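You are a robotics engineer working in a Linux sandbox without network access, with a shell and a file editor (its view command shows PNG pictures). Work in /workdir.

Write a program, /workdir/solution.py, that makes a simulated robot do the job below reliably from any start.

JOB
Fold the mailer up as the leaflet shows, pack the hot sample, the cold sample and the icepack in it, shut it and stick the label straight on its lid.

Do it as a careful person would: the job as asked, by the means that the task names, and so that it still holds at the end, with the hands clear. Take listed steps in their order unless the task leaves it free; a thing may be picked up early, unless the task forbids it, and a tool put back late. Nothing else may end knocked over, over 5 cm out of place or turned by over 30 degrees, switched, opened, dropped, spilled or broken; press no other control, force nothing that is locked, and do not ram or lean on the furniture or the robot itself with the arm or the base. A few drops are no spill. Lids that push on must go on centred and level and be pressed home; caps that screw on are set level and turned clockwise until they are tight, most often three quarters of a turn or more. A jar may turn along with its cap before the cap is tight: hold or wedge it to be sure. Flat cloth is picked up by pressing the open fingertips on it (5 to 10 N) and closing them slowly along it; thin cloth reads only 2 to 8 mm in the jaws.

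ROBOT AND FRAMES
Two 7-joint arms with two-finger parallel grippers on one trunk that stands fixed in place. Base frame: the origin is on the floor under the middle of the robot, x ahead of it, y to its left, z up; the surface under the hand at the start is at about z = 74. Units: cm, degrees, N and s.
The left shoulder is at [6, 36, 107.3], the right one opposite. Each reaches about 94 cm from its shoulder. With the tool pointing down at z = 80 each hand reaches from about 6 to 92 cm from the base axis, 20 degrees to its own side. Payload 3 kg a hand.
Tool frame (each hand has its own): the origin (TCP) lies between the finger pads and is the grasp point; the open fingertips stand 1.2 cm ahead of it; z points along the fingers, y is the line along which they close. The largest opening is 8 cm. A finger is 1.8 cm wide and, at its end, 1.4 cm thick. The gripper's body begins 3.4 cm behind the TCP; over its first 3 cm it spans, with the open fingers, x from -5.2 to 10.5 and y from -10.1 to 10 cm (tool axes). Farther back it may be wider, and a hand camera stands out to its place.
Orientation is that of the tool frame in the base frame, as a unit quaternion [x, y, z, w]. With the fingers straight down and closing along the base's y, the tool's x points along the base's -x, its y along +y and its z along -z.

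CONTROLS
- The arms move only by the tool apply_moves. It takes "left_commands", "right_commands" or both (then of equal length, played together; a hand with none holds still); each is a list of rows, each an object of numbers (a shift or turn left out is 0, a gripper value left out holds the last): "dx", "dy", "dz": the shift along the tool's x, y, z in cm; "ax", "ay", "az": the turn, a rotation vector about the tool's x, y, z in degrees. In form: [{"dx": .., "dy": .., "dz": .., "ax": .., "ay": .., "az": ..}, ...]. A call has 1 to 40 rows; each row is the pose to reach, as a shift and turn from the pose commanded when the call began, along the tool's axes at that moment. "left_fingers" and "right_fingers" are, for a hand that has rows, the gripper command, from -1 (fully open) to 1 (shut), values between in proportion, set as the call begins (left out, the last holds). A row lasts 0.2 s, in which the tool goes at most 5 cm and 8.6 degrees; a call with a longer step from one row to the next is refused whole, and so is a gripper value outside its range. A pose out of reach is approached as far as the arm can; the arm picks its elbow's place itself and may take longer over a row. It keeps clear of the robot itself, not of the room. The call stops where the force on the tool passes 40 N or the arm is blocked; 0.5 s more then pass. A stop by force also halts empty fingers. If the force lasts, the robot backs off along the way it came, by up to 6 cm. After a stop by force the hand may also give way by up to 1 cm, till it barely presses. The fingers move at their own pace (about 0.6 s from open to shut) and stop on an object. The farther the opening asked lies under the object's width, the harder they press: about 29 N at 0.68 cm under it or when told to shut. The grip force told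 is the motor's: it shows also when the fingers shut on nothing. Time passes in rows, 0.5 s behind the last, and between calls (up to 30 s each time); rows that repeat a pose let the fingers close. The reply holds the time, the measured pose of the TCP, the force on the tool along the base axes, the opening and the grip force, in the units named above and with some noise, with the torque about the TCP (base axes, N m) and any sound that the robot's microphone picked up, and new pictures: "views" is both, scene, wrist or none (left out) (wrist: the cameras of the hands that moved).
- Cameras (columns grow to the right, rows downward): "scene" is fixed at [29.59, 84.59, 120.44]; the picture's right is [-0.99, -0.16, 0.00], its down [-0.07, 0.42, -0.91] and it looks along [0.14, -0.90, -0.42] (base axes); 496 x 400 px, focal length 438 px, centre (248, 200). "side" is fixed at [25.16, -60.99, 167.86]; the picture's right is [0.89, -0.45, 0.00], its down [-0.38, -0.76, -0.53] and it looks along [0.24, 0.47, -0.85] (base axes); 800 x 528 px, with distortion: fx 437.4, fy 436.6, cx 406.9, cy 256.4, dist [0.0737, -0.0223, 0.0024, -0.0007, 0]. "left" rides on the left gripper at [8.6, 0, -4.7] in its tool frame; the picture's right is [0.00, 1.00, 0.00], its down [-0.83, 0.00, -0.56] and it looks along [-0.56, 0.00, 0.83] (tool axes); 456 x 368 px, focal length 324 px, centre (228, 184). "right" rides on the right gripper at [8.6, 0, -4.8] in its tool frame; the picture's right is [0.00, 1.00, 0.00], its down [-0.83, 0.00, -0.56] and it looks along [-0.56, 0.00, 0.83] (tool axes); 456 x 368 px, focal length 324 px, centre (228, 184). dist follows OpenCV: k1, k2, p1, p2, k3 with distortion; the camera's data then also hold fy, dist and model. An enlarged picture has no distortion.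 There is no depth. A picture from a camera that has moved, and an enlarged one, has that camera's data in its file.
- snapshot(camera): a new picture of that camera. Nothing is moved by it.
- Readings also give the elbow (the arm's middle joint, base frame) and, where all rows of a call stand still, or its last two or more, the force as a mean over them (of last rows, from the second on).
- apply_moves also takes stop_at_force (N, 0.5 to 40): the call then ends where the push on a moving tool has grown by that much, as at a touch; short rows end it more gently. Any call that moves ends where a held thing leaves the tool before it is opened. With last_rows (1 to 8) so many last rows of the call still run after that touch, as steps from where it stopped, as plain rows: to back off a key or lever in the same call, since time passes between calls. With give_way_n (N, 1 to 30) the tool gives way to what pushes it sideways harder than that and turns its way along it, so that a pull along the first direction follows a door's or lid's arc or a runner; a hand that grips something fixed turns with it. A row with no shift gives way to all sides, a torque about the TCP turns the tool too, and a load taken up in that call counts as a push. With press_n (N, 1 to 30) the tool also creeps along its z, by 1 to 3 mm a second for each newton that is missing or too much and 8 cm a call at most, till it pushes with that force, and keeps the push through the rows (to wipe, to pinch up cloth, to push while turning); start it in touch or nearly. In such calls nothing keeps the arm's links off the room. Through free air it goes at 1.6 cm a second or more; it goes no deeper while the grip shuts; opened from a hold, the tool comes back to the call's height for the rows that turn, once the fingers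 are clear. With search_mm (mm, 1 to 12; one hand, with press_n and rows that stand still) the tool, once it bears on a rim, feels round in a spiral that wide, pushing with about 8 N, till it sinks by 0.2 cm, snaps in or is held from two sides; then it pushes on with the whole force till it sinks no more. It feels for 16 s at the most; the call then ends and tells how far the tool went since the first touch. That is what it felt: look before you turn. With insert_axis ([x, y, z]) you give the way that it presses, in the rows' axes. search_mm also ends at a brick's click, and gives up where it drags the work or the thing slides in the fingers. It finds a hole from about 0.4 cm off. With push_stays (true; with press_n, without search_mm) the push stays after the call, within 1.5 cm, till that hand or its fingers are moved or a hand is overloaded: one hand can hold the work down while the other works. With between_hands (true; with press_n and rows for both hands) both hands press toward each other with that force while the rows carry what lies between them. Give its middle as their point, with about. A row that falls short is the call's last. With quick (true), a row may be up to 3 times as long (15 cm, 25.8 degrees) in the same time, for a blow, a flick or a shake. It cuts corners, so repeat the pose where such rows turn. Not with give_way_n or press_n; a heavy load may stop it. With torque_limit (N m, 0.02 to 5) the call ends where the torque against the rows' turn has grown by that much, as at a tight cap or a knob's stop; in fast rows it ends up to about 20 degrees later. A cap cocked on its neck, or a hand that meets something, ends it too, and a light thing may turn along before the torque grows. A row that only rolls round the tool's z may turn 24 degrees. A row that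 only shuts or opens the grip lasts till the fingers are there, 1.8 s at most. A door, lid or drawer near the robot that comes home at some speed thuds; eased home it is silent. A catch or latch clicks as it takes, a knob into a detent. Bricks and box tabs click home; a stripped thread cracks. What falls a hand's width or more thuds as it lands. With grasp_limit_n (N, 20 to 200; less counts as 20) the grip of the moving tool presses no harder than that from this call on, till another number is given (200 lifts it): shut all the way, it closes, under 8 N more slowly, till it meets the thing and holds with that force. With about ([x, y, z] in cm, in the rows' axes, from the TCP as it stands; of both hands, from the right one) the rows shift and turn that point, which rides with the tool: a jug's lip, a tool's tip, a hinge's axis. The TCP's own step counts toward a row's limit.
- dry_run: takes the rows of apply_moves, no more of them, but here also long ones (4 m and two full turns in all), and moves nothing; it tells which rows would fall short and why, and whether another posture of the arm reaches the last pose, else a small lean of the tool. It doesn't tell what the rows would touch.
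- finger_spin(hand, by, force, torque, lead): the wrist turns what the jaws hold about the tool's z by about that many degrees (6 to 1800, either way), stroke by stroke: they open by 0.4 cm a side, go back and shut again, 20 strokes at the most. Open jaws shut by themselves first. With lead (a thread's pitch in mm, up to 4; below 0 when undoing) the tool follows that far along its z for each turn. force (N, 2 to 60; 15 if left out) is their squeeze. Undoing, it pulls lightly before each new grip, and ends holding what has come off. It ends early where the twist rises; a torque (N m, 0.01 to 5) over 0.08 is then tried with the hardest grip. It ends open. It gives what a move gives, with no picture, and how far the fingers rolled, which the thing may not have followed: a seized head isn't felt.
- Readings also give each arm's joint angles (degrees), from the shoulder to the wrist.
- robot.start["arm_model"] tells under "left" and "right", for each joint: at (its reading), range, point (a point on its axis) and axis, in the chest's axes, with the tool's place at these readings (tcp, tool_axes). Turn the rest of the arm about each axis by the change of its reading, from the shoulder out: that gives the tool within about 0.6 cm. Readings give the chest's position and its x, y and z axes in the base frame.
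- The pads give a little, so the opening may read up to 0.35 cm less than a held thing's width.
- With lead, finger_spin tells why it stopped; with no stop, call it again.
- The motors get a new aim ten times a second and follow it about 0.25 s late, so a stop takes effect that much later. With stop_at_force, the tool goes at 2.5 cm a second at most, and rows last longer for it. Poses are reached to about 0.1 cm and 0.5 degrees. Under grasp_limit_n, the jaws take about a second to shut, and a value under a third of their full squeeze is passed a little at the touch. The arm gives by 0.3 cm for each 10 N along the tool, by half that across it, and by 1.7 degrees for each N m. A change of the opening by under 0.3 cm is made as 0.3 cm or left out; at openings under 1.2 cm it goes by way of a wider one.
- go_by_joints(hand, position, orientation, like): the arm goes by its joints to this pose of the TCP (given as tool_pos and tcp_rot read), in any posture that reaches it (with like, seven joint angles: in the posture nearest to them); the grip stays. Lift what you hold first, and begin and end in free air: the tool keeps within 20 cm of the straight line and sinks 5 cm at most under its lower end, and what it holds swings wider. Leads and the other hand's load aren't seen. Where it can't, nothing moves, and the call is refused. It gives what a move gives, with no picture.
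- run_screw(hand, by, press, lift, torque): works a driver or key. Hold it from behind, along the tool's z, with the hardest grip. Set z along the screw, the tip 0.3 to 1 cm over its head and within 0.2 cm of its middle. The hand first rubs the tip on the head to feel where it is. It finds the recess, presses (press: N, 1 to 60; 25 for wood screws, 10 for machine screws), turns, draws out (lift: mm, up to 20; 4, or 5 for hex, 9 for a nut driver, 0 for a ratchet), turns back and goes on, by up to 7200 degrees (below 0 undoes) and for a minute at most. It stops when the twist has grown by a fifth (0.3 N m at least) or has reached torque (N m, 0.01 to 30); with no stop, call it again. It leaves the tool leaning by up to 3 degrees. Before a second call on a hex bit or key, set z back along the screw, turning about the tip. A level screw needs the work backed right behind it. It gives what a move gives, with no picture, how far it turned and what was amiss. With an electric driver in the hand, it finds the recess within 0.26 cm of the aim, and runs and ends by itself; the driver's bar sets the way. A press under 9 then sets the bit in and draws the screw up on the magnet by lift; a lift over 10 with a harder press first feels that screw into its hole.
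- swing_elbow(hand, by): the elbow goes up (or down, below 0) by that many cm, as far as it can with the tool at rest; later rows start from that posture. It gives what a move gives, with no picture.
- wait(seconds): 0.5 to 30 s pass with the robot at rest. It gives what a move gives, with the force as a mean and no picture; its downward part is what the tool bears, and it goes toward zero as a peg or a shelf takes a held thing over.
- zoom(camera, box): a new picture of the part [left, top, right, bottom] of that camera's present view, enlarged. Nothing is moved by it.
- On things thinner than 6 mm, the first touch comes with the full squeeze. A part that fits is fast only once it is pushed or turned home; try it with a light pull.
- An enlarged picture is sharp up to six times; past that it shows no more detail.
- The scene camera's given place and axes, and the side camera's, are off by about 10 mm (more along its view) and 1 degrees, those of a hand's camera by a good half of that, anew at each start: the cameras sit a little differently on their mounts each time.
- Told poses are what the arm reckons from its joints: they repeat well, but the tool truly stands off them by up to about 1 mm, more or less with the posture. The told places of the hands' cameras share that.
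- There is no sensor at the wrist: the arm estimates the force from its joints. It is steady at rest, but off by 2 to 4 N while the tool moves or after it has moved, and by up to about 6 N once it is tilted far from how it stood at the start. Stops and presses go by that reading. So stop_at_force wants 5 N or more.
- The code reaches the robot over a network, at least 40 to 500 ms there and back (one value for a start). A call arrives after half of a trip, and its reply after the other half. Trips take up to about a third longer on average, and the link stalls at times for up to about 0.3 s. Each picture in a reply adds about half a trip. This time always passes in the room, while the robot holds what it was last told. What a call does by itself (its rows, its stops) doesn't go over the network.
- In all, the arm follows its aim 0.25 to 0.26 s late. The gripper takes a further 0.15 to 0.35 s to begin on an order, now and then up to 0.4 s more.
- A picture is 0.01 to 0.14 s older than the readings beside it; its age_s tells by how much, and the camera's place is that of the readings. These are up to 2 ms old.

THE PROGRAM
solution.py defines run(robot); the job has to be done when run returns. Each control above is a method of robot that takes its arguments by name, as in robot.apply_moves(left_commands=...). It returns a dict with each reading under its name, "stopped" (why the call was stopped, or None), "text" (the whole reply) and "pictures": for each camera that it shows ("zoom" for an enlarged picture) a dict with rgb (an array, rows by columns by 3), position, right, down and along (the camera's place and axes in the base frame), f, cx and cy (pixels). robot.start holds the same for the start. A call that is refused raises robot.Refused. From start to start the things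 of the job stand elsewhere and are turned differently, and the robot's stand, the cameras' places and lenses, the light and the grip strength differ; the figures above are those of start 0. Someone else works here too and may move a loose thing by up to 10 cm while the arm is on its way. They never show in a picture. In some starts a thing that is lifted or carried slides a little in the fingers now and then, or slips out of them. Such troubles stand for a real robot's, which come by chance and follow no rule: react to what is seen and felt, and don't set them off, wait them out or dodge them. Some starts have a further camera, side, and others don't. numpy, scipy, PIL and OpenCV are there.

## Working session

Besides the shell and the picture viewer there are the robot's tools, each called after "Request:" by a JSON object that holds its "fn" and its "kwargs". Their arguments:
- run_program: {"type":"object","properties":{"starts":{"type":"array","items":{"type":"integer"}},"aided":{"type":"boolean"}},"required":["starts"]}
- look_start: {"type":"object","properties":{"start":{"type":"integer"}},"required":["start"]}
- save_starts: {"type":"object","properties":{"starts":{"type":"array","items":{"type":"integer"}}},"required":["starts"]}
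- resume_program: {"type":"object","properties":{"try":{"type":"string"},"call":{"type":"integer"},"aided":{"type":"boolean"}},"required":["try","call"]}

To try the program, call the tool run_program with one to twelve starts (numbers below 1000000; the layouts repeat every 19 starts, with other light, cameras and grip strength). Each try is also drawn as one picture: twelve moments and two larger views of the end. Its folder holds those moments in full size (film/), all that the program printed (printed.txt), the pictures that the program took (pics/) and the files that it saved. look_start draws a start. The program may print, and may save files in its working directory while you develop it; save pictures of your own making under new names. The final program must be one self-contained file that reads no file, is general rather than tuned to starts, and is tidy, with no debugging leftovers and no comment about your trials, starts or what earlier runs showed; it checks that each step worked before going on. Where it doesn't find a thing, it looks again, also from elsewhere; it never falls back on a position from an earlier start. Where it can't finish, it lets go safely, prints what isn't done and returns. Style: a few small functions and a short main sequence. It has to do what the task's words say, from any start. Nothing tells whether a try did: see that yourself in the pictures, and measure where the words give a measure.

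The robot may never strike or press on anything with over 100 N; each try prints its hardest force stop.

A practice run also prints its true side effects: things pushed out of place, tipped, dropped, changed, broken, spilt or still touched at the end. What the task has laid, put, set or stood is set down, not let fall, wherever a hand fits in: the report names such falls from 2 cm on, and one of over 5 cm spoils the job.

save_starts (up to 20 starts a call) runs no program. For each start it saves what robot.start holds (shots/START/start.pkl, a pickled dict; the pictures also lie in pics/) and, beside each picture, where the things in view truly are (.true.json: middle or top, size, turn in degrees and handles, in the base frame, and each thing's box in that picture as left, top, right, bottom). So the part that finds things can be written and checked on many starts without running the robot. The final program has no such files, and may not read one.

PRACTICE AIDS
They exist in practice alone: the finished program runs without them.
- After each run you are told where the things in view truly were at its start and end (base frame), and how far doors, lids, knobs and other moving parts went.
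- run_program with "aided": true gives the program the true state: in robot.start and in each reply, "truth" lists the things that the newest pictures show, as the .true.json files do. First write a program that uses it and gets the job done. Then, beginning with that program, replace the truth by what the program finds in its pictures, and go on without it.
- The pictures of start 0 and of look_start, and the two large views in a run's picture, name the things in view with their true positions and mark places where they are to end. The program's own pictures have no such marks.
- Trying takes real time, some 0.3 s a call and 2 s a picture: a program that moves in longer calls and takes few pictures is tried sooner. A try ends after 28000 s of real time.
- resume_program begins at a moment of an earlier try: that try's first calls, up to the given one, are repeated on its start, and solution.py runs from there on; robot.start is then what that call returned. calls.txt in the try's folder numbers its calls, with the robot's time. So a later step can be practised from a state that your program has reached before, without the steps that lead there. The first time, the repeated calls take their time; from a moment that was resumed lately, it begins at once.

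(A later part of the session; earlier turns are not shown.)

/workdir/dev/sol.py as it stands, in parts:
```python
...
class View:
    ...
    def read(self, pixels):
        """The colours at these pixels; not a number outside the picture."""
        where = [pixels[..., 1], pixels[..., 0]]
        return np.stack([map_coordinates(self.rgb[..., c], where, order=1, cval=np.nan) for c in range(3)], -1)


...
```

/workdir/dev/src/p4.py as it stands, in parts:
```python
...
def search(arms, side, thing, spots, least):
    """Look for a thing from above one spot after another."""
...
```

```bash
cd /workdir; cat > dev/lg.py <<'EOF'
import sys,re,glob
# lg.py run start [pattern] [before]: compact view of a log
f=glob.glob(f'/workdir/runs/{sys.argv[1]}_start{sys.argv[2]}/log.txt')[0]; L=open(f).read().split('\n'); pat=sys.argv[3] if len(sys.argv)>3 else '.'; B=int(sys.argv[4]) if len(sys.argv)>4 else 0
keep=sorted({j for i,l in enumerate(L) if re.search(pat,l) for j in range(max(0,i-B),i+1)})
for i in keep: print(re.sub(r'\s+',' ',L[i].replace(', ',',').replace('; the commanded pose is now the measured one','')))
EOF
python3 dev/lg.py 095 4 'crease_tuck|!!|regroup' | cut -c1-260; echo; python3 dev/lg.py 095 6 '!!' 4| cut -c1-260; echo;  python3 dev/lg.py 095 12 '!!|find' 1 | cut -c1-360 | head -30; echo;  python3 dev/lg.py 095 14 '!!|^\[' 1 | cut -c1-360
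```

```text
 10 t=12.3 regroup:205 prep:1193 L F[1,0,-1] o8.01 R* F[2,1,-1] o8.01 q[17,-24,-4,155,-2,49,15] e-38 box[-5. 8.3 0.1] 29.0 tilt0 
 11 t=15.2 regroup:205 prep:1194 L* F[-2,-1,0] o8.01 q[39,1,2,151,74,22,-117] e30 R F[2,0,0] o8.01 box[-5. 8.3 0.1] 29.0 tilt0 
 14 t=19.1 crease_tuck:864 g:1203 L* F[-3,-1,0] o8.01 q[38,20,3,142,97,21,-144] e24 R* F[2,1,1] o8.01 q[36,-13,-11,134,8,54,-50] e-37 box[-5. 8.3 0.1] 29.0 tilt0 
 15 t=21.0 crease_tuck:865 g:1203 L F[-3,-1,0] o8.01 R* F[1,1,-1] o5.98 q[41,8,-7,129,27,37,-78] e-29 box[-5. 8.3 0.1] 29.0 tilt0 
 16 t=23.3 air_pinch:1189 crease_tuck:866 L F[-2,-1,0] o8.01 R* F[1,1,-1] o0.0 q[41,8,-7,129,27,37,-78] e-29 box[-5. 8.3 0.1] 29.0 tilt0 
 17 t=29.9 crease_tuck:867 g:1203 L F[-2,1,-1] o8.01 R* F[2,-1,0] o0.0 q[4,23,33,136,-159,57,74] e-30 box[-5. 8.3 0.1] 29.0 tilt0 
 18 t=32.0 crease_tuck:868 g:1203 L F[-2,0,-1] o8.01 R* F[1,-1,0] o0.0 q[7,18,18,124,-103,1,29] e-31 box[-5. 8.3 0.1] 29.0 tilt0 
 19 t=34.3 crease_tuck:869 g:1203 L F[-2,0,-1] o8.01 R* F[0,0,0] o5.0 q[8,5,19,136,-77,0,8] e-32 box[-5. 8.3 0.1] 29.0 tilt0 
 20 t=37.1 crease_tuck:870 g:1203 L F[-3,0,-1] o8.01 R* F[2,3,-2] o5.0 q[5,-16,10,141,16,53,-55] e-35 box[-5. 8.3 0.1] 29.0 tilt0 
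 21 t=40.0 regroup:205 crease_tuck:871 L F[-3,1,-1] o8.01 R* F[2,0,1] o5.0 q[65,-58,-41,160,-33,62,-14] e-60 box[-5. 8.3 0.1] 29.0 tilt0 !!['the right forearm leant on something,up to 18 N','stopped (right hand): the arm was blocked (forearm on something outsi
 22 t=42.9 withdraw:220 g:1205 L* F[-3,0,0] o8.01 q[37,18,4,143,95,22,-142] e25 R* F[3,2,0] o6.51 q[62,-57,-38,159,-30,62,-16] e-59 box[-5. 8.3 0.1] 29.0 tilt0 !!['the right forearm leant on something,up to 51 N','hardest press of base,trunk or arm so far: 37 
 25 t=46.1 withdraw:220 L* F[-1,1,-2] o8.01 q[36,1,2,152,74,24,-120] e30 R* F[2,2,-2] o8.01 q[62,-59,-35,156,-27,68,-17] e-59 box[-5. 8.3 0.1] 29.0 tilt0 !!['hardest press of base,trunk or arm so far: 37 N']

 67 t=126.6 after:1196 g:1203 L* F[1,0,2] o5.04 q[40,-47,-17,162,-6,54,-36] e49 R* F[0,0,1] o7.99 q[56,-30,-46,148,-26,57,28] e-49 box[ 3. -3.7 0.1] 10.0 tilt0 
STEP 6 after call=67 t=126.6 box[ 3. -3.7 0.1] 10.0 tilt0 hot[ 0.4 -5.4 1.1]/-178/0 col[ 0.3 -0.7 1.1]/178/0 ice[0.1 5.1 1.1]/180/0 (np.float64(33.5),np.float64(46.0),np.float64(0.0))
 70 t=129.7 search:513 peel_label:991 L F[-1,0,1] o5.04 R* F[0,-2,0] o7.99 q[54,18,-67,102,10,99,-16] e-30 box[ 3. -3.7 0.1] 10.0 tilt0 
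 find label [ 63.1 -39.06 -177. ] 0.87 err[-0. -0.06 1. ]
 72 t=134.0 regroup:205 peel_label:994 L F[0,1,2] o5.04 R* F[1,-1,1] o7.99 q[75,-61,-85,140,-96,56,-31] e-64 box[ 3. -3.7 0.1] 10.0 tilt0 !!['the right forearm leant on something,up to 27 N','stopped (right hand): the arm was blocked']
TROUBLE stopped (right hand): the arm was blocked
 73 t=136.0 withdraw:220 g:1205 L* F[0,-1,1] o6.55 q[39,-47,-17,162,-6,55,-36] e49 R* F[1,-1,1] o7.99 q[75,-61,-85,140,-95,56,-31] e-64 box[ 3. -3.7 0.1] 10.0 tilt0 !!['the right forearm leant on something,up to 30 N','stopped in row 4 (right hand): the arm wa

 2 t=2.1 survey:462 L* F[1,-1,-1] o8.0 q[12,-13,6,110,9,106,18] e35 R* F[1,0,0] o8.0 q[6,-13,11,109,10,106,18] e-34 
 find mailer [ 51.34 -16.05 5. ] 0.81 err[-1.06 0.05 -2. ]
 fit [ 52.41 -15.98 6.99] 0.65 err[ 0.01 0.12 -0.01]
STEP 0 find the mailer call=7 t=5.7 box[-0. -0.1 0.1] 0.0 tilt0 (np.float64(33.25),np.float64(52.4),np.float64(-16.0))
 16 t=19.9 air_pinch:1189 crease_tuck:866 L F[0,-1,-1] o8.0 R* F[0,0,-1] o0.0 q[48,5,-18,132,29,37,-82] e-30 box[ 6.4 -12.6 0.1] 7.0 tilt0 
 17 t=24.2 crease_tuck:867 g:1203 L F[1,0,0] o8.0 R* F[-3,1,-2] o0.0 q[48,23,-16,143,5,-32,-67] e-23 box[ 6.4 -12.6 0.1] 7.0 tilt0 !!['right hand out of reach,approached as far as the arm can: row 12 (row 12: joint 6 at its end (1 is at the shoulder); short by 0.4 cm and 5.0 degrees)']
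STEP 2 crease the tuck flap call=18 t=26.1 box[ 6.4 -12.6 0.1] 7.0 tilt0 (np.float64(33.25),np.float64(46.0),np.float64(-3.5))
 21 t=28.8 pack:825 g:1203 L F[0,-1,-2] o8.0 R* F[-2,1,-2] o8.0 q[54,-2,-12,150,69,-12,-118] e-31 box[ 6.4 -12.6 0.1] 7.0 tilt0 !!["right hand out of reach,approached as far as the arm can: row 3 (row 3: the arm can't take that pose from this posture; short by 4.0 cm and 7.0 degrees)"]
 26 t=38.4 search:513 pack:826 L* F[-1,-2,0] o8.0 q[21,5,-18,115,3,89,2] e35 R F[0,-1,-1] o8.0 box[ 6.4 -12.6 0.1] 7.0 tilt0 
 find cold sample [ 55.6 23.7 -117. ] 0.75 err[-0.3 -0.1 -3. ]
 28 t=42.6 pack:833 g:1203 L* F[-1,-1,0] o6.21 q[18,18,-4,135,2,26,-104] e31 R F[-1,-1,-1] o8.0 box[ 6.4 -12.6 0.1] 7.0 tilt0 
 find cold sample [ 56.74 25.89 -99. ] 0.42 err[ 0.84 2.09 15. ]
 32 t=49.6 search:513 pack:826 L* F[0,-1,0] o8.0 q[18,5,-15,115,3,89,2] e35 R F[-1,0,-1] o8.0 box[ 6.4 -12.6 0.1] 7.0 tilt0 
 find cold sample [ 55.65 23.65 -117. ] 0.76 err[-0.25 -0.15 -3. ]
 34 t=53.8 pack:833 g:1203 L* F[-1,-1,0] o6.21 q[15,18,-1,135,1,26,-103] e32 R F[0,0,-1] o8.0 box[ 6.4 -12.6 0.1] 7.0 tilt0 
 find cold sample [ 56.74 25.89 -99. ] 0.42 err[ 0.84 2.09 15. ]
 38 t=60.4 search:513 pack:826 L* F[-1,-2,0] o8.0 q[15,5,-12,115,2,89,3] e35 R F[-1,1,0] o8.0 box[ 6.4 -12.6 0.1] 7.0 tilt0 
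 find cold sample [ 55.6 23.7 -117. ] 0.74 err[-0.3 -0.1 -3. ]
 40 t=64.6 pack:833 g:1203 L* F[-2,0,-1] o6.21 q[13,18,1,135,-1,27,-102] e32 R F[0,0,-1] o8.0 box[ 6.4 -12.6 0.1] 7.0 tilt0 
 find cold sample [ 56.74 25.87 -99. ] 0.42 err[ 0.84 2.07 15. ]
 44 t=71.5 search:513 pack:826 L* F[-1,-2,0] o8.0 q[13,5,-10,115,2,89,2] e35 R F[1,0,-1] o8.0 box[ 6.4 -12.6 0.1] 7.0 tilt0 
 find cold sample [ 55.6 23.7 -117. ] 0.79 err[-0.3 -0.1 -3. ]
 46 t=75.8 pack:833 g:1203 L* F[-2,-1,0] o6.21 q[10,18,3,135,-3,26,-101] e32 R F[-2,1,0] o8.0 box[ 6.4 -12.6 0.1] 7.0 tilt0 
 find cold sample [ 56.69 25.79 -99. ] 0.42 err[ 0.79 1.99 15. ]

 2 t=2.4 survey:462 L* F[0,-1,-3] o8.01 q[8,-13,10,110,9,106,18] e35 R* F[2,0,1] o8.01 q[13,-13,5,109,8,106,19] e-35 !!['head pan,tilt: [-4.1,54.2]']
 find mailer [ 40.12 -7.6 -14. ] 0.92 err[ 0.12 -0.2 0. ]
 5 t=6.7 slanted_views:454 survey:467 L* F[-1,0,0] o8.01 q[21,-14,12,134,2,61,-53] e34 R* F[3,0,1] o8.01 q[21,-27,-9,146,-7,61,-69] e-40 !!['head pan,tilt: [-4.1,54.2]']
STEP 0 find the mailer call=7 t=6.7 box[0.1 0.1 0.1] 0.3 tilt0 (np.float64(16.0),np.float64(39.9),np.float64(-7.5))
 10 t=11.9 regroup:205 prep:1193 L F[0,0,-1] o8.01 R* F[0,1,1] o8.01 q[18,-26,-12,156,-7,50,11] e-40 box[-6. -2.4 0.1] -14.0 tilt0 !!['head pan,tilt: [-4.1,54.2]']
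 11 t=14.7 regroup:205 prep:1194 L* F[0,0,1] o8.01 q[52,6,-5,145,74,21,-112] e28 R F[1,0,1] o8.01 box[-6. -2.4 0.1] -14.0 tilt0 !!['head pan,tilt: [-4.1,54.2]']
STEP 1 prep call=11 t=14.7 box[-6. -2.4 0.1] -14.0 tilt0 (np.float64(16.0),np.float64(46.0),np.float64(-5.0))
 14 t=18.2 crease_tuck:864 g:1203 L* F[1,-1,2] o8.01 q[53,23,-6,137,98,22,-136] e21 R* F[0,1,0] o8.01 q[41,-17,-21,138,4,55,-52] e-40 box[-6. -2.4 0.1] -14.0 tilt0 !!['head pan,tilt: [-4.1,54.2]']
 15 t=20.1 crease_tuck:865 g:1203 L F[0,0,0] o8.01 R* F[0,0,-1] o5.99 q[49,4,-20,133,29,37,-84] e-30 box[-6. -2.4 0.1] -14.0 tilt0 !!['head pan,tilt: [-4.1,54.2]']
 16 t=22.4 air_pinch:1189 crease_tuck:866 L F[0,-1,0] o8.01 R* F[0,0,-1] o0.0 q[49,4,-20,134,29,37,-84] e-30 box[-6. -2.4 0.1] -14.0 tilt0 !!['head pan,tilt: [-4.1,54.2]']
 17 t=26.6 crease_tuck:867 g:1203 L F[1,-2,1] o8.01 R* F[-2,-2,-3] o0.0 q[89,29,-56,126,160,14,-208] e-17 box[-6. -2.4 0.1] -14.0 tilt0 !!['right hand out of reach,approached as far as the arm can: row 13 (row 13: the arm would meet the other arm; short by 0.8 cm and 10.0 degrees)','head pan,tilt: [-4.1,54.2]']
TROUBLE a pose was out of reach
 18 t=28.8 withdraw:220 g:1205 L* F[1,-1,-1] o8.01 q[53,6,-9,146,75,22,-115] e28 R* F[-1,0,0] o1.51 q[100,27,-65,131,158,13,-206] e-18 box[-6. -2.4 0.1] -14.0 tilt0 !!['head pan,tilt: [-4.1,54.2]']
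STEP 2 crease the tuck flap call=18 t=28.8 box[-6. -2.4 0.1] -14.0 tilt0 (np.float64(16.0),np.float64(46.0),np.float64(-5.0))
 21 t=33.3 pack:825 g:1203 L F[0,-2,0] o8.01 R* F[2,-1,2] o7.95 q[140,68,-136,159,52,84,-92] e-14 box[-6. -2.4 0.1] -14.0 tilt0 !!['head pan,tilt: [-4.1,54.2]']
 22 t=36.7 search:513 pack:826 L* F[0,-2,-3] o8.01 q[26,5,-24,115,3,89,1] e34 R F[3,-2,1] o7.95 box[-6. -2.4 0.1] -14.0 tilt0 !!['head pan,tilt: [-4.1,54.2]']
 find hot sample [ 42.82 31.65 -132. ] 0.6 err[-0.18 0.05 2. ]
 24 t=41.7 pack:833 g:1203 L* F[-1,-1,0] o6.19 q[27,2,-20,162,4,16,-128] e34 R F[1,0,0] o7.95 box[-6. -2.4 0.1] -14.0 tilt0 !!['head pan,tilt: [-4.1,54.2]']
 find hot sample [ 42.97 31.6 -135. ] 0.83 err[-0.03 -0. -1. ]
 26 t=43.5 pack:837 g:1203 L* F[-1,-1,-2] o6.19 q[27,13,-15,159,23,9,-145] e31 R F[-1,0,1] o7.95 box[-6. -2.4 0.1] -14.0 tilt0 !!['head pan,tilt: [-4.1,54.2]']
 27 t=45.1 pack:838 g:1203 L* F[-1,0,1] o6.19 q[20,19,-7,157,28,5,-149] e31 R F[0,-1,2] o7.95 box[-6. -2.4 0.1] -14.0 tilt0 !!['head pan,tilt: [-4.1,54.2]']
 28 t=47.2 pack:839 g:1203 L* F[-1,0,1] o3.92 q[20,19,-7,157,28,5,-149] e31 R F[0,-1,2] o7.95 box[-6. -2.4 0.1] -14.0 tilt0 !!['head pan,tilt: [-4.1,54.2]']
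 29 t=51.8 pack:843 g:1203 L* F[0,0,1] o3.92 q[50,1,-33,159,3,19,13] e33 R F[0,-1,0] o7.95 box[-6. -2.4 0.1] -14.0 tilt0 !!['head pan,tilt: [-4.1,54.2]']
 30 t=54.9 put_in:817 pack:845 L* F[-1,-1,0] o3.92 q[64,35,-12,120,30,16,25] e15 R F[0,-2,0] o7.95 box[-6. -2.4 0.1] -14.0 tilt0 !!['head pan,tilt: [-4.1,54.2]']
 31 t=56.3 put_in:818 pack:845 L* F[0,-1,0] o3.92 q[63,37,-11,119,31,14,25] e14 R F[0,-2,0] o7.95 box[-6. -2.4 0.1] -14.0 tilt0 !!['head pan,tilt: [-4.1,54.2]']
 32 t=60.1 put_in:819 pack:845 L* F[2,0,1] o4.62 q[42,-2,-18,160,29,14,-5] e33 R F[0,0,-1] o7.95 box[-6. -2.4 0.1] -14.0 tilt0 !!['head pan,tilt: [-4.1,54.2]']
STEP 3 pack the hot sample call=32 t=60.1 box[-6. -2.4 0.1] -14.0 tilt0 hot[ 0. -5.2 1.1]/1/0 (np.float64(16.0),np.float64(46.0),np.float64(-5.0))
 35 t=62.1 pack:825 g:1203 L F[2,0,1] o4.62 R* F[0,-1,-1] o7.95 q[140,68,-136,159,52,84,-92] e-14 box[-6. -2.4 0.1] -14.0 tilt0 !!['head pan,tilt: [-4.1,54.2]']
 36 t=64.0 search:513 pack:826 L* F[1,-1,-3] o8.01 q[28,6,-26,115,3,89,1] e34 R F[1,0,0] o7.95 box[-6. -2.4 0.1] -14.0 tilt0 !!['head pan,tilt: [-4.1,54.2]']
 find cold sample [ 48.53 26.73 -132. ] 0.73 err[-0.07 0.03 -1. ]
 38 t=69.0 pack:833 g:1203 L* F[0,0,-1] o6.19 q[23,10,-10,150,5,20,-124] e32 R F[2,-1,-1] o7.95 box[-6. -2.4 0.1] -14.0 tilt0 !!['head pan,tilt: [-4.1,54.2]']
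 find cold sample [ 48.63 26.73 -132. ] 0.79 err[ 0.03 0.03 -1. ]
 40 t=70.8 pack:837 g:1203 L* F[0,-1,0] o6.19 q[22,18,-8,148,11,14,-128] e30 R F[1,1,1] o7.95 box[-6. -2.4 0.1] -14.0 tilt0 !!['head pan,tilt: [-4.1,54.2]']
 41 t=72.4 pack:838 g:1203 L* F[0,-1,0] o6.19 q[20,23,-6,147,12,11,-129] e30 R F[0,0,1] o7.95 box[-6. -2.4 0.1] -14.0 tilt0 !!['head pan,tilt: [-4.1,54.2]']
 42 t=74.4 pack:839 g:1203 L* F[0,-1,0] o3.92 q[20,23,-6,147,12,11,-129] e30 R F[1,0,1] o7.95 box[-6. -2.4 0.1] -14.0 tilt0 !!['head pan,tilt: [-4.1,54.2]']
 43 t=78.9 pack:843 g:1203 L* F[-1,0,-1] o3.92 q[47,3,-26,157,4,20,18] e32 R F[1,0,1] o7.95 box[-6. -2.4 0.1] -14.0 tilt0 !!['head pan,tilt: [-4.1,54.2]']
 44 t=81.7 put_in:817 pack:845 L* F[-1,-1,1] o3.92 q[65,32,-17,124,11,21,40] e16 R F[1,-1,1] o7.95 box[-6. -2.4 0.1] -14.0 tilt0 !!['head pan,tilt: [-4.1,54.2]']
 45 t=83.3 put_in:818 pack:845 L* F[-2,0,0] o3.92 q[64,34,-16,124,12,19,40] e15 R F[1,-1,1] o7.95 box[-6. -2.4 0.1] -14.0 tilt0 !!['head pan,tilt: [-4.1,54.2]']
 46 t=87.2 put_in:819 pack:845 L* F[1,-1,0] o4.62 q[54,-2,-33,159,-10,17,29] e34 R F[-1,0,0] o7.95 box[-6. -2.4 0.1] -14.0 tilt0 !!['head pan,tilt: [-4.1,54.2]']
STEP 4 pack the cold sample call=46 t=87.2 box[-6. -2.4 0.1] -14.0 tilt0 hot[ 0. -5.4 1.1]/1/0 col[ 0.1 -0.1 1.1]/1/0 (np.float64(16.0),np.float64(46.0),np.float64(-5.0))
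 49 t=89.2 pack:825 g:1203 L F[2,0,0] o4.62 R* F[0,0,0] o7.95 q[140,68,-136,159,52,84,-92] e-14 box[-6. -2.4 0.1] -14.0 tilt0 !!['head pan,tilt: [-4.1,54.2]']
 50 t=91.0 search:513 pack:826 L* F[-1,-1,-1] o8.01 q[49,8,-48,115,6,88,-2] e33 R F[-1,0,0] o7.95 box[-6. -2.4 0.1] -14.0 tilt0 !!['head pan,tilt: [-4.1,54.2]']
 find icepack [54.21 21.94 52. ] 0.86 err[-0.09 0.24 0. ]
 52 t=95.6 pack:833 g:1203 L* F[-1,0,0] o6.19 q[38,19,-20,137,14,26,-122] e27 R F[0,-2,2] o7.95 box[-6. -2.4 0.1] -14.0 tilt0 !!['head pan,tilt: [-4.1,54.2]']
 find icepack [54.28 21.7 52. ] 0.93 err[-0.02 0. 0. ]
 54 t=97.3 pack:837 g:1203 L* F[1,0,0] o6.19 q[34,26,-15,135,19,21,-125] e26 R F[1,0,1] o7.95 box[-6. -2.4 0.1] -14.0 tilt0 !!['head pan,tilt: [-4.1,54.2]']
 55 t=99.0 pack:838 g:1203 L* F[0,1,6] o6.19 q[33,30,-14,134,22,18,-127] e25 R F[1,0,1] o7.95 box[-6. -2.4 0.1] -14.0 tilt0 !!['head pan,tilt: [-4.1,54.2]']
 56 t=101.0 pack:839 g:1203 L* F[1,2,3] o4.34 q[33,30,-13,134,22,18,-128] e25 R F[1,0,1] o7.95 box[-6. -2.4 0.1] -14.0 tilt0 !!['head pan,tilt: [-4.1,54.2]']
 57 t=105.6 pack:843 g:1203 L* F[0,0,-1] o4.34 q[77,5,-54,157,11,20,13] e30 R F[2,1,0] o7.95 box[-6. -2.4 0.1] -14.0 tilt0 !!['head pan,tilt: [-4.1,54.2]']
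 58 t=108.0 put_in:817 pack:845 L* F[0,-2,1] o4.34 q[84,36,-37,126,20,30,35] e13 R F[2,0,1] o7.95 box[-6. -2.4 0.1] -14.0 tilt0 !!['head pan,tilt: [-4.1,54.2]']
 59 t=109.4 put_in:818 pack:845 L* F[-2,0,3] o4.34 q[83,37,-36,126,21,28,34] e12 R F[2,0,1] o7.95 box[-6. -2.4 0.1] -14.0 tilt0 !!['head pan,tilt: [-4.1,54.2]']
 60 t=113.7 put_in:819 pack:845 L* F[0,0,0] o5.04 q[109,-2,-87,154,-32,27,51] e34 R F[1,0,-1] o7.95 box[-6. -2.4 0.1] -14.0 tilt0 !!['head pan,tilt: [-4.1,54.2]']
STEP 5 pack the icepack call=60 t=113.7 box[-6. -2.4 0.1] -14.0 tilt0 hot[ 0. -5.4 1.1]/1/0 col[ 0.2 -0.5 1.1]/0/0 ice[0.1 5. 1.1]/0/0 (np.float64(16.0),np.float64(46.0),np.float64(-5.0))
 63 t=117.4 after:1196 g:1203 L* F[0,-1,0] o5.04 q[85,-62,-51,157,-45,66,2] e62 R* F[1,1,0] o7.95 q[106,61,-114,145,55,79,-41] e-9 box[-6. -2.4 0.1] -14.0 tilt0 !!['head pan,tilt: [-4.1,54.2]']
STEP 6 after call=63 t=117.4 box[-6. -2.4 0.1] -14.0 tilt0 hot[ 0. -5.4 1.1]/1/0 col[ 0.2 -0.5 1.1]/0/0 ice[0.1 5. 1.1]/0/0 (np.float64(16.0),np.float64(46.0),np.float64(-5.0))
 66 t=120.1 search:513 peel_label:991 L F[0,-2,1] o5.04 R* F[3,-1,0] o7.95 q[64,46,-92,100,30,108,-35] e-19 box[-6. -2.4 0.1] -14.0 tilt0 !!['head pan,tilt: [-4.1,54.2]']
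 find label [ 53.54 -43.96 164. ] 0.96 err[ 0.14 -0.06 0. ]
 68 t=125.8 regroup:205 peel_label:994 L F[0,0,0] o5.04 R* F[0,-1,0] o7.95 q[6,-12,-24,151,-133,4,39] e-39 box[-6. -2.4 0.1] -14.0 tilt0 !!['head pan,tilt: [-4.1,54.2]']
 69 t=128.1 peel_label:995 g:1203 L F[0,0,0] o5.04 R* F[0,-2,1] o4.37 q[-24,6,14,150,-164,18,78] e-39 box[-6. -2.4 0.1] -14.0 tilt0 !!['head pan,tilt: [-4.1,54.2]']
 find label [ 53.47 -43.82 -16. ] 0.92 err[0.07 0.08 0. ]
 71 t=130.1 peel_label:999 g:1203 L F[0,0,0] o5.04 R* F[0,-2,0] o4.37 q[-24,14,13,144,-164,21,77] e-41 box[-6. -2.4 0.1] -14.0 tilt0 !!['head pan,tilt: [-4.1,54.2]']
 72 t=132.1 peel_label:1000 g:1203 L F[0,0,0] o5.04 R* F[0,-2,0] o4.37 q[-24,12,13,145,-163,19,76] e-40 box[-6. -2.4 0.1] -14.0 tilt0 !!['head pan,tilt: [-4.1,54.2]']
 73 t=133.9 peel_label:1002 g:1203 L F[0,0,0] o5.04 R* F[0,-2,1] o2.77 q[-24,11,13,145,-164,19,77] e-40 box[-6. -2.4 0.1] -14.0 tilt0 !!['head pan,tilt: [-4.1,54.2]']
 74 t=136.0 peel_label:1002 g:1203 L F[0,0,0] o5.04 R* F[1,-3,1] o1.26 q[-24,11,13,146,-164,19,77] e-40 box[-6. -2.4 0.1] -14.0 tilt0 !!['head pan,tilt: [-4.1,54.2]']
 75 t=137.8 peel_label:1002 g:1203 L F[0,0,0] o5.04 R* F[0,-1,-1] o0.03 q[-24,11,13,146,-163,20,76] e-40 box[-6. -2.4 0.1] -14.0 tilt0 !!['head pan,tilt: [-4.1,54.2]']
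 76 t=141.2 peel_label:1003 g:1203 L F[0,0,0] o5.04 R* F[-2,0,-1] o0.03 q[-24,6,12,141,-158,10,71] e-39 box[-6. -2.4 0.1] -14.0 tilt0 !!['head pan,tilt: [-4.1,54.2]']
 77 t=143.1 peel_label:1004 g:1203 L F[0,0,0] o5.04 R* F[0,-1,-1] o0.03 q[-23,3,9,138,-151,4,62] e-39 box[-6. -2.4 0.1] -14.0 tilt0 !!['head pan,tilt: [-4.1,54.2]']
STEP 7 peel off the label call=78 t=143.1 box[-6. -2.4 0.1] -14.0 tilt0 hot[ 0. -5.4 1.1]/1/0 col[ 0.2 -0.5 1.1]/0/0 ice[0.1 5. 1.1]/0/0 (np.float64(16.0),np.float64(46.0),np.float64(-5.0))
 81 t=147.3 regroup:205 stick_label:1017 L F[0,1,1] o5.04 R* F[0,-1,-1] o0.03 q[32,-6,6,148,-92,25,31] e-33 box[-6. -2.4 0.1] -14.0 tilt0 !!['head pan,tilt: [-4.1,54.2]']
 82 t=148.8 stick_label:1025 g:1203 L F[0,0,0] o5.04 R* F[0,-2,0] o0.03 q[32,5,7,146,-107,28,49] e-29 box[-6. -2.4 0.1] -14.0 tilt0 !!['head pan,tilt: [-4.1,54.2]']
 83 t=153.6 stick_label:1026 g:1203 L F[0,1,2] o5.04 R* F[-1,0,-1] o0.03 q[34,13,9,146,-116,34,62] e-26 box[-6. -2.4 0.1] -14.0 tilt0 !!['head pan,tilt: [-4.1,54.2]']
 84 t=156.0 stick_label:1027 g:1203 L F[0,1,3] o5.04 R* F[2,0,2] o4.17 q[4,20,31,140,-18,27,-40] e-31 box[-6. -2.4 0.1] -14.0 tilt0 !!['head pan,tilt: [-4.1,54.2]']
 85 t=157.6 stick_label:1029 g:1203 L F[0,1,2] o5.04 R* F[1,-1,0] o4.17 q[2,22,32,138,-16,30,-43] e-31 box[-6. -2.4 0.1] -14.0 tilt0 !!['head pan,tilt: [-4.1,54.2]']
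 86 t=159.4 stick_label:1031 g:1203 L F[0,1,2] o5.04 R* F[3,0,2] o5.49 q[3,21,32,139,-17,28,-42] e-31 box[-6. -2.4 0.1] -14.0 tilt0 !!['head pan,tilt: [-4.1,54.2]']
 87 t=160.6 stick_label:1031 g:1203 L F[0,1,2] o5.04 R* F[2,0,0] o6.78 q[4,20,31,141,-18,27,-40] e-31 box[-6. -2.4 0.1] -14.0 tilt0 !!['head pan,tilt: [-4.1,54.2]']
 88 t=162.3 stick_label:1031 g:1203 L F[0,1,2] o5.04 R* F[2,0,1] o7.98 q[4,19,31,142,-18,25,-39] e-30 box[-6. -2.4 0.1] -14.0 tilt0 !!['head pan,tilt: [-4.1,54.2]']
 89 t=163.4 stick_label:1032 g:1203 L F[2,0,0] o5.04 R* F[1,0,2] o7.98 q[0,12,37,144,-10,30,-45] e-31 box[-6. -2.4 0.1] -14.0 tilt0 !!['head pan,tilt: [-4.1,54.2]']
STEP 8 stick the label on call=89 t=163.4 box[-6. -2.4 0.1] -14.0 tilt0 hot[ 0. -5.4 1.1]/1/0 col[ 0.2 -0.5 1.1]/0/0 ice[0.1 5. 1.1]/0/0 lab[-8.5 -1.5 7.5]/-29/97 (np.float64(16.0),np.float64(46.0),np.float64(-5.0))
 92 t=167.9 regroup:205 reach_test:1198 L* F[0,-2,0] o5.04 q[6,26,-1,81,1,73,5] e34 R F[2,-2,0] o7.98 box[-6. -2.4 0.1] -14.0 tilt0 !!['head pan,tilt: [-4.1,54.2]']
 93 t=169.6 reach_test:1200 g:1203 L* F[0,0,0] o5.04 q[5,57,-1,29,1,94,4] e34 R F[0,0,2] o7.98 box[-6. -2.4 0.1] -14.0 tilt0 !!['left hand out of reach,approached as far as the arm can: row 3 (row 3: the arm is stretched; short by 3.8 cm and 0.0 degrees)','head pan,tilt: [-4.1,54.2]']
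[83.24,30.0,107.96] None
 94 t=170.9 reach_test:1200 g:1203 L* F[0,0,0] o5.04 q[5,57,-1,29,1,94,4] e34 R F[0,0,2] o7.98 box[-6. -2.4 0.1] -14.0 tilt0 !!['head pan,tilt: [-4.1,54.2]']
[83.22,29.99,107.98] None
 95 t=172.6 reach_test:1200 g:1203 L* F[0,0,0] o5.04 q[5,36,-1,64,1,79,4] e34 R F[1,0,0] o7.98 box[-6. -2.4 0.1] -14.0 tilt0 !!['head pan,tilt: [-4.1,54.2]']
[79.21,29.95,108.02] None
```

```bash
cd /workdir/dev; wc -l src/*.py; cat src/p1.py
```

```text
  222 src/p1.py
  160 src/p2.py
   64 src/p3.py
  647 src/p4.py
 1093 total
"""Fold the mailer, pack the two samples and the icepack, shut it and stick the label on its lid.

Lengths are in cm, angles in degrees. A side is +1 (left) or -1 (right), for the hands and for the mailer's halves.
The mailer's frame lies under the middle of its floor: u points from the front wall to the lid, v to the left, w up.
"""
import re

import cv2
import numpy as np
from scipy.ndimage import distance_transform_edt, gaussian_filter, map_coordinates
from scipy.optimize import least_squares
from scipy.spatial.transform import Rotation

LEFT, RIGHT = 1, -1
HAND = {LEFT: "left", RIGHT: "right"}
X, Y, UP = np.eye(3)
TABLE, LEFT_SHOULDER = 74.0, (6, 36)
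TRIES = 4

# The mailer: card thickness, height of the creases in it, half sizes of the floor, height of the walls.
CARD, CREASE, FRONT, FLANK, WALL = 0.28, 0.14, 5.9, 10.3, 6.3
LID, LID_TOP = 11.5, 6.5
HALF_BLANK = [(-12.2, 1.05), (-12.2, 9.98), (-12, 9.98), (-11.8, 13), (-10.38, 15.5), (-6.03, 15.42), (-6.03, 16.62),
              (-5.65, 16.62), (-5.33, 23.48), (5.33, 23.48), (5.65, 16.62), (6.03, 16.62), (6.03, 15.42),
              (10.38, 15.5), (11.8, 13), (12, 9.98), (12.35, 9.2), (12.97, 10.98), (14.12, 12.36), (15.58, 13.54),
              (17.3, 14.6), (21.12, 14.6), (23.02, 9.2), (23.75, 9.2), (23.75, 8.75), (27.63, 8.75), (28.76, 8.1),
              (29.35, 6.96)]
BLANK = np.array(HALF_BLANK + [(u, -v) for u, v in HALF_BLANK[::-1]])

# The gripper: how far the tips stand ahead of the tool point, and a finger's half width and thickness.
TIP, FINGER_X, FINGER_Y = 1.2, 0.875, 1.4
SHUT, OPEN = 0.0, 8.0

# Arm postures with the elbow high, for the camera turned to the robot, outwards, and for reaching in from the side.
PLAIN = [25, -15, 0, 150, 0, 40, 25]
CAMERA_OUT = [24, -4, -8, 149, 0, 35, -73]
SIDEWAYS = [41, 15, -25, 139, 86, 53, 36]
REACHING_OUT = [25, 5, 0, 150, -110, 28, 50]


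class Trouble(Exception):
    """A step has gone wrong."""


class Missed(Trouble):
    """A step has gone wrong in such a way that it can be begun again."""


# ---------------------------------------------------------------------------------------------------------- geometry

def rotation(axis, angle):
    return Rotation.from_rotvec(np.radians(angle) * np.asarray(axis)).as_matrix()


def ray(angle):
    return np.array([np.cos(np.radians(angle)), np.sin(np.radians(angle))])


def rectangle(u0, u1, v0, v1):
    return np.array([(u0, v0), (u0, v1), (u1, v1), (u1, v0)], float)


class Frame:
    """A place with three axes u, v, w: that of a thing, a camera or a tool."""

    def __init__(self, origin, axes):
        self.origin, self.axes = np.asarray(origin, float), axes
        self.u, self.v, self.w = axes.T
        self.x, self.y = self.origin[:2]
        self.heading = np.degrees(np.arctan2(self.u[1], self.u[0]))

    def at(self, u, v, w):
        return self.origin + self.axes @ (u, v, w)

    def spread(self, points):
        """Points (u, v) of this frame's plane, in the base frame."""
        return self.origin + points @ self.axes[:, :2].T

    def local(self, point):
        return (point - self.origin) @ self.axes

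    def shifted(self, u=0.0, v=0.0, w=0.0):
        return Frame(self.at(u, v, w), self.axes)

    def moved(self, offset):
        return Frame(self.origin + offset, self.axes)

    def turned(self, axis, angle, pivot):
        turn = rotation(axis, angle)
        return Frame(pivot + turn @ (self.origin - pivot), turn @ self.axes)

    def way_to(self, other):
        """The shift and the rotation vector that lead to the other frame, in this frame's axes."""
        return self.local(other.origin), Rotation.from_matrix(self.axes.T @ other.axes).as_rotvec(degrees=True)

    def apart(self, other):
        return [np.linalg.norm(part) for part in self.way_to(other)]

    def towards(self, other, share):
        shift, turn = self.way_to(other)
        return Frame(self.at(*share * shift), self.axes @ rotation(turn, share))

    def tool(self, side, yaw=0.0, out=0.0, back=0.0):
        """Axes of a tool pointing down, its camera turned outwards by yaw, leaning outwards and back."""
        down = np.column_stack([-self.u, self.v, -self.w])
        return rotation(self.v, -back) @ rotation(self.u, -side * out) @ rotation(self.w, -side * yaw) @ down


def lying(x, y, heading=0.0, z=TABLE):
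    return Frame((x, y, z), rotation(UP, heading))


def touching(point, axes, spot=(0, 0, TIP)):
    """The tool pose that brings a spot of the tool to a point."""
    return Frame(point - axes @ spot, axes)


def viewing(side, target, distance, yaw=0.0, tilt=0.0):
    """The tool pose from which its camera looks at a target, tilted from straight down."""
    axes = lying(0, 0).tool(side, yaw) @ rotation(Y, 34 - tilt)
    return touching(np.asarray(target), axes, (8.6 - 0.56 * distance, 0, -4.7 + 0.83 * distance))


# -------------------------------------------------------------------------------------------------------------- arms

class Arms:
    """Moves both hands along tool poses given in the base frame."""

    def __init__(self, robot):
        self.robot, self.reading, self.clicks = robot, robot.start, 0
        self.aim = {side: self.pose(side) for side in HAND}
        self.mount = {side: np.zeros(6) for side in HAND}

    def pose(self, side):
        turn = Rotation.from_quat(self.reading[HAND[side] + "_tcp_rot"])
        return Frame(self.reading[HAND[side] + "_tool_pos"], turn.as_matrix())

    def opening(self, side):
        return self.reading[HAND[side] + "_opening"]

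    def look(self, *sides):
        return [View(self.robot.snapshot(camera=HAND[side])["pictures"][HAND[side]], self.mount[side])
                for side in sides]

    def rows(self, paths, step, turn, least):
        """Cut the hands' paths into common rows of at most the given step and turn."""
        rows, last = [], self.aim
        for i in range(max(map(len, paths.values()))):
            goal = {side: path[min(i, len(path) - 1)] for side, path in paths.items()}
            ways = np.array([last[side].apart(goal[side]) for side in goal])
            count = max(least, int(np.ceil((ways / (step, turn)).max())))
            rows += [{side: last[side].towards(goal[side], (k + 1) / count) for side in goal} for k in range(count)]
            last = goal
        return rows

    def send(self, rows, grips, **options):
        """Play the rows; returns why they were cut short, if they were."""
        orders = {HAND[side] + "_fingers": 1 - width / 4 for side, width in grips.items()}
        for side in rows[0]:
            ways = [np.concatenate(self.aim[side].way_to(row[side])).tolist() for row in rows]
            orders[HAND[side] + "_commands"] = [dict(zip(("dx", "dy", "dz", "ax", "ay", "az"), way)) for way in ways]
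        return self.note(self.robot.apply_moves(**orders, **options), rows[-1])

    def note(self, reading, aims):
        self.reading = reading
        self.clicks += "".join(re.findall("heard.*", reading["text"])).count("click")
        cut = reading["stopped"] or ("a pose was out of reach" if "out of reach" in reading["text"] else None)
        self.aim.update({side: self.pose(side) for side in HAND} if cut else aims)
        return cut

    def move(self, paths, grips=None, step=4.8, turn=8.3, rows=1, slip=None):
        """Lead hands along their paths together. If a thing leaves the fingers, raise slip, or without one go on."""
        plan = self.rows(paths, step, turn, rows)
        while plan:
            resting = dict(self.aim)
            cut = self.send(plan[:40], {side: float(width) for side, width in (grips or {}).items()})
            if not cut:
                plan = plan[40:]
            elif "held thing" not in cut:
                raise Trouble(cut)
            elif slip:
                raise slip("it slipped from the fingers")
            else:
                left = plan[int(re.search(r"row (\d+)|$", cut)[1] or 0):] or plan[-1:]
                plan = self.rows({side: [row.get(side, resting[side]) for row in left] for side in HAND}, 4, 8, 1)

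    def go(self, side, *poses, grip=None, **options):
        self.move({side: poses}, None if grip is None else {side: grip}, **options)

    def both(self, path, grip=None, **options):
        grips = None if grip is None else dict.fromkeys(HAND, grip)
        self.move({side: path(side) for side in HAND}, grips, **options)

    def grip(self, width, *sides):
        self.move({side: [self.aim[side]] for side in sides}, dict.fromkeys(sides, width), rows=4)

    def pinch(self, *sides, failure=Trouble):
        """Shut the fingers and make sure that one sheet of card is between them."""
        self.grip(SHUT, *sides)
        if not all(0.15 < self.opening(side) < 0.6 for side in sides):
            raise failure("the fingers did not get hold of the card")

    def regroup(self, side, pose, posture):
        """Go to a pose in free air, in a posture that leaves the joints room for what follows."""
        reading = self.robot.go_by_joints(hand=HAND[side], position=pose.origin.tolist(), like=posture,
                                          orientation=Rotation.from_matrix(pose.axes).as_quat().tolist())
        cut = self.note(reading, {side: pose})
        if cut:
            raise Trouble(cut)

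    def withdraw(self):
        """Set down what the left hand may be carrying, let go of everything and lift both hands clear."""
        if self.opening(LEFT) > 3 and self.reading["left_gripper_force"] > 10:
            down = self.aim[LEFT].moved((TABLE + 2.3 - self.aim[LEFT].origin[2]) * UP)
            self.send(self.rows({LEFT: [down]}, 0.5, 8, 1)[:40], {}, stop_at_force=6)

        def way_out(side):
            back = self.aim[side].shifted(w=-3)
            return [self.aim[side]] * 2 + [back, back.moved(max(0, TABLE + 14 - back.origin[2]) * UP)]
        self.move({side: way_out(side) for side in HAND}, {side: min(self.opening(side) + 1.5, OPEN) for side in HAND})
```

```bash
cd /workdir/dev; cat src/p3.py
```

```text
# ------------------------------------------------------------------------------------------------- room on the table

HAND_PLAN = np.array([(-5.2, -2), (-5.2, 2), (-3, 10.2), (3, 10.2), (11, 2), (11, -2), (3, -10.2), (-3, -10.2)])


class Room:
    """The table's near edge, and how far each spot on the table is from what stands there besides the mailer."""
    CELL, CORNER = 0.25, np.array([5, -60])

    def __init__(self, views, blank):
        xs, ys = np.arange(self.CORNER[0], 100, self.CELL), np.arange(self.CORNER[1], 60, self.CELL)
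        bare = votes(views, wood, grid(xs, ys, TABLE))
        begins = (bare[4:] - bare[:-4] > 1.5)[:, abs(ys) < 35]
        if begins.any(0).mean() < 0.3:
            raise Missed("the table's edge was not seen")
        self.edge = np.median(xs[begins.argmax(0) + 3][begins.any(0)])
        taken = np.uint8((bare == -1) & (xs > self.edge + 1)[:, None])
        cv2.fillPoly(taken, [np.int32((blank.spread(BLANK)[:, :2] - self.CORNER)[:, ::-1] / self.CELL + 0.5)], 0)
        taken = cv2.morphologyEx(taken, cv2.MORPH_OPEN, np.ones((9, 9)))
        self.free = self.CELL * (distance_transform_edt(1 - taken) - distance_transform_edt(taken))

    def crowding(self, places, outline, margin=1.5):
        """For places (x, y, heading): by how much the outline there comes nearer to other things than the margin."""
        u, v = np.vstack([outline, along(outline, 1.0)[0]]).T
        x, y, heading = np.moveaxis(np.asarray(places, float), -1, 0)[..., None]
        cos, sin = ray(heading)
        cells = [(x + cos * u - sin * v - self.CORNER[0]) / self.CELL, (y + sin * u + cos * v - self.CORNER[1]) / self.CELL]
        return (margin - map_coordinates(self.free, cells, order=1, mode="nearest").min(-1)).clip(0)

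    def station(self, outline, xs, closest, start=None):
        """A place square to the robot where the outline has room, also on the way from start.

        The nearer its x comes to the closest that the arms can work at, the nearer it keeps to the robot's middle.
        """
        places = np.array([(x, y, 0) for x in xs for y in np.arange(-12, 8, 0.5) if abs(y) < 3 + 2 * (x - closest)])
        cost = self.crowding(places, outline) ** 2 + 0.04 * abs(places[:, 1]) + 0.04 * abs(places[:, 0] - xs[0])
        if start:
            cost += self.crowding((places + (start.x, start.y, 0)) / 2, outline, 0.5) ** 2
        return lying(*places[cost.argmin()])

    def route(self, start, goal):
        """Places by which the flat blank gets from start to goal, with a bend that keeps it off other things."""
        start, goal = np.array(start), np.array(goal)
        bends = np.array([(start + goal) / 2 + (dx, dy, turn * (goal - start)[2]) for dx in range(-8, 9, 2)
                          for dy in range(-10, 11, 2) for turn in (-0.5, -0.25, 0, 0.25, 0.5)])
        routes = np.concatenate([np.linspace(start, bends, 7, axis=1)[:, 1:], np.linspace(bends, goal, 7, axis=1)[:, 1:]], 1)
        lengths = sum(np.linalg.norm((bends - end) * (1, 1, 0.3), axis=1) for end in (start, goal))
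        crowded = np.maximum(self.crowding(routes, BLANK), self.crowding(routes, rectangle(12, 14.6, -16.2, 16.2)))
        return routes[((crowded ** 2).sum(1) + 0.2 * lengths).argmin()]

    def hand_yaw(self, side, spots):
        """The turn of an upright hand, camera outwards if it may be, with which it has room all along these spots."""
        yaws = np.arange(85, -66, -10)
        places = [[(*spot[:2], 180 - side * yaw) for spot in spots] for yaw in yaws]
        return yaws[(self.crowding(places, HAND_PLAN, 4).max(1) - 0.002 * yaws).argmin()]


class Job:
    """What the steps share: the arms, the room on the table, the mailer's place and the number of the attempt."""

    def __init__(self, robot):
        self.arms, self.room, self.box, self.attempt = Arms(robot), None, None, 0
```

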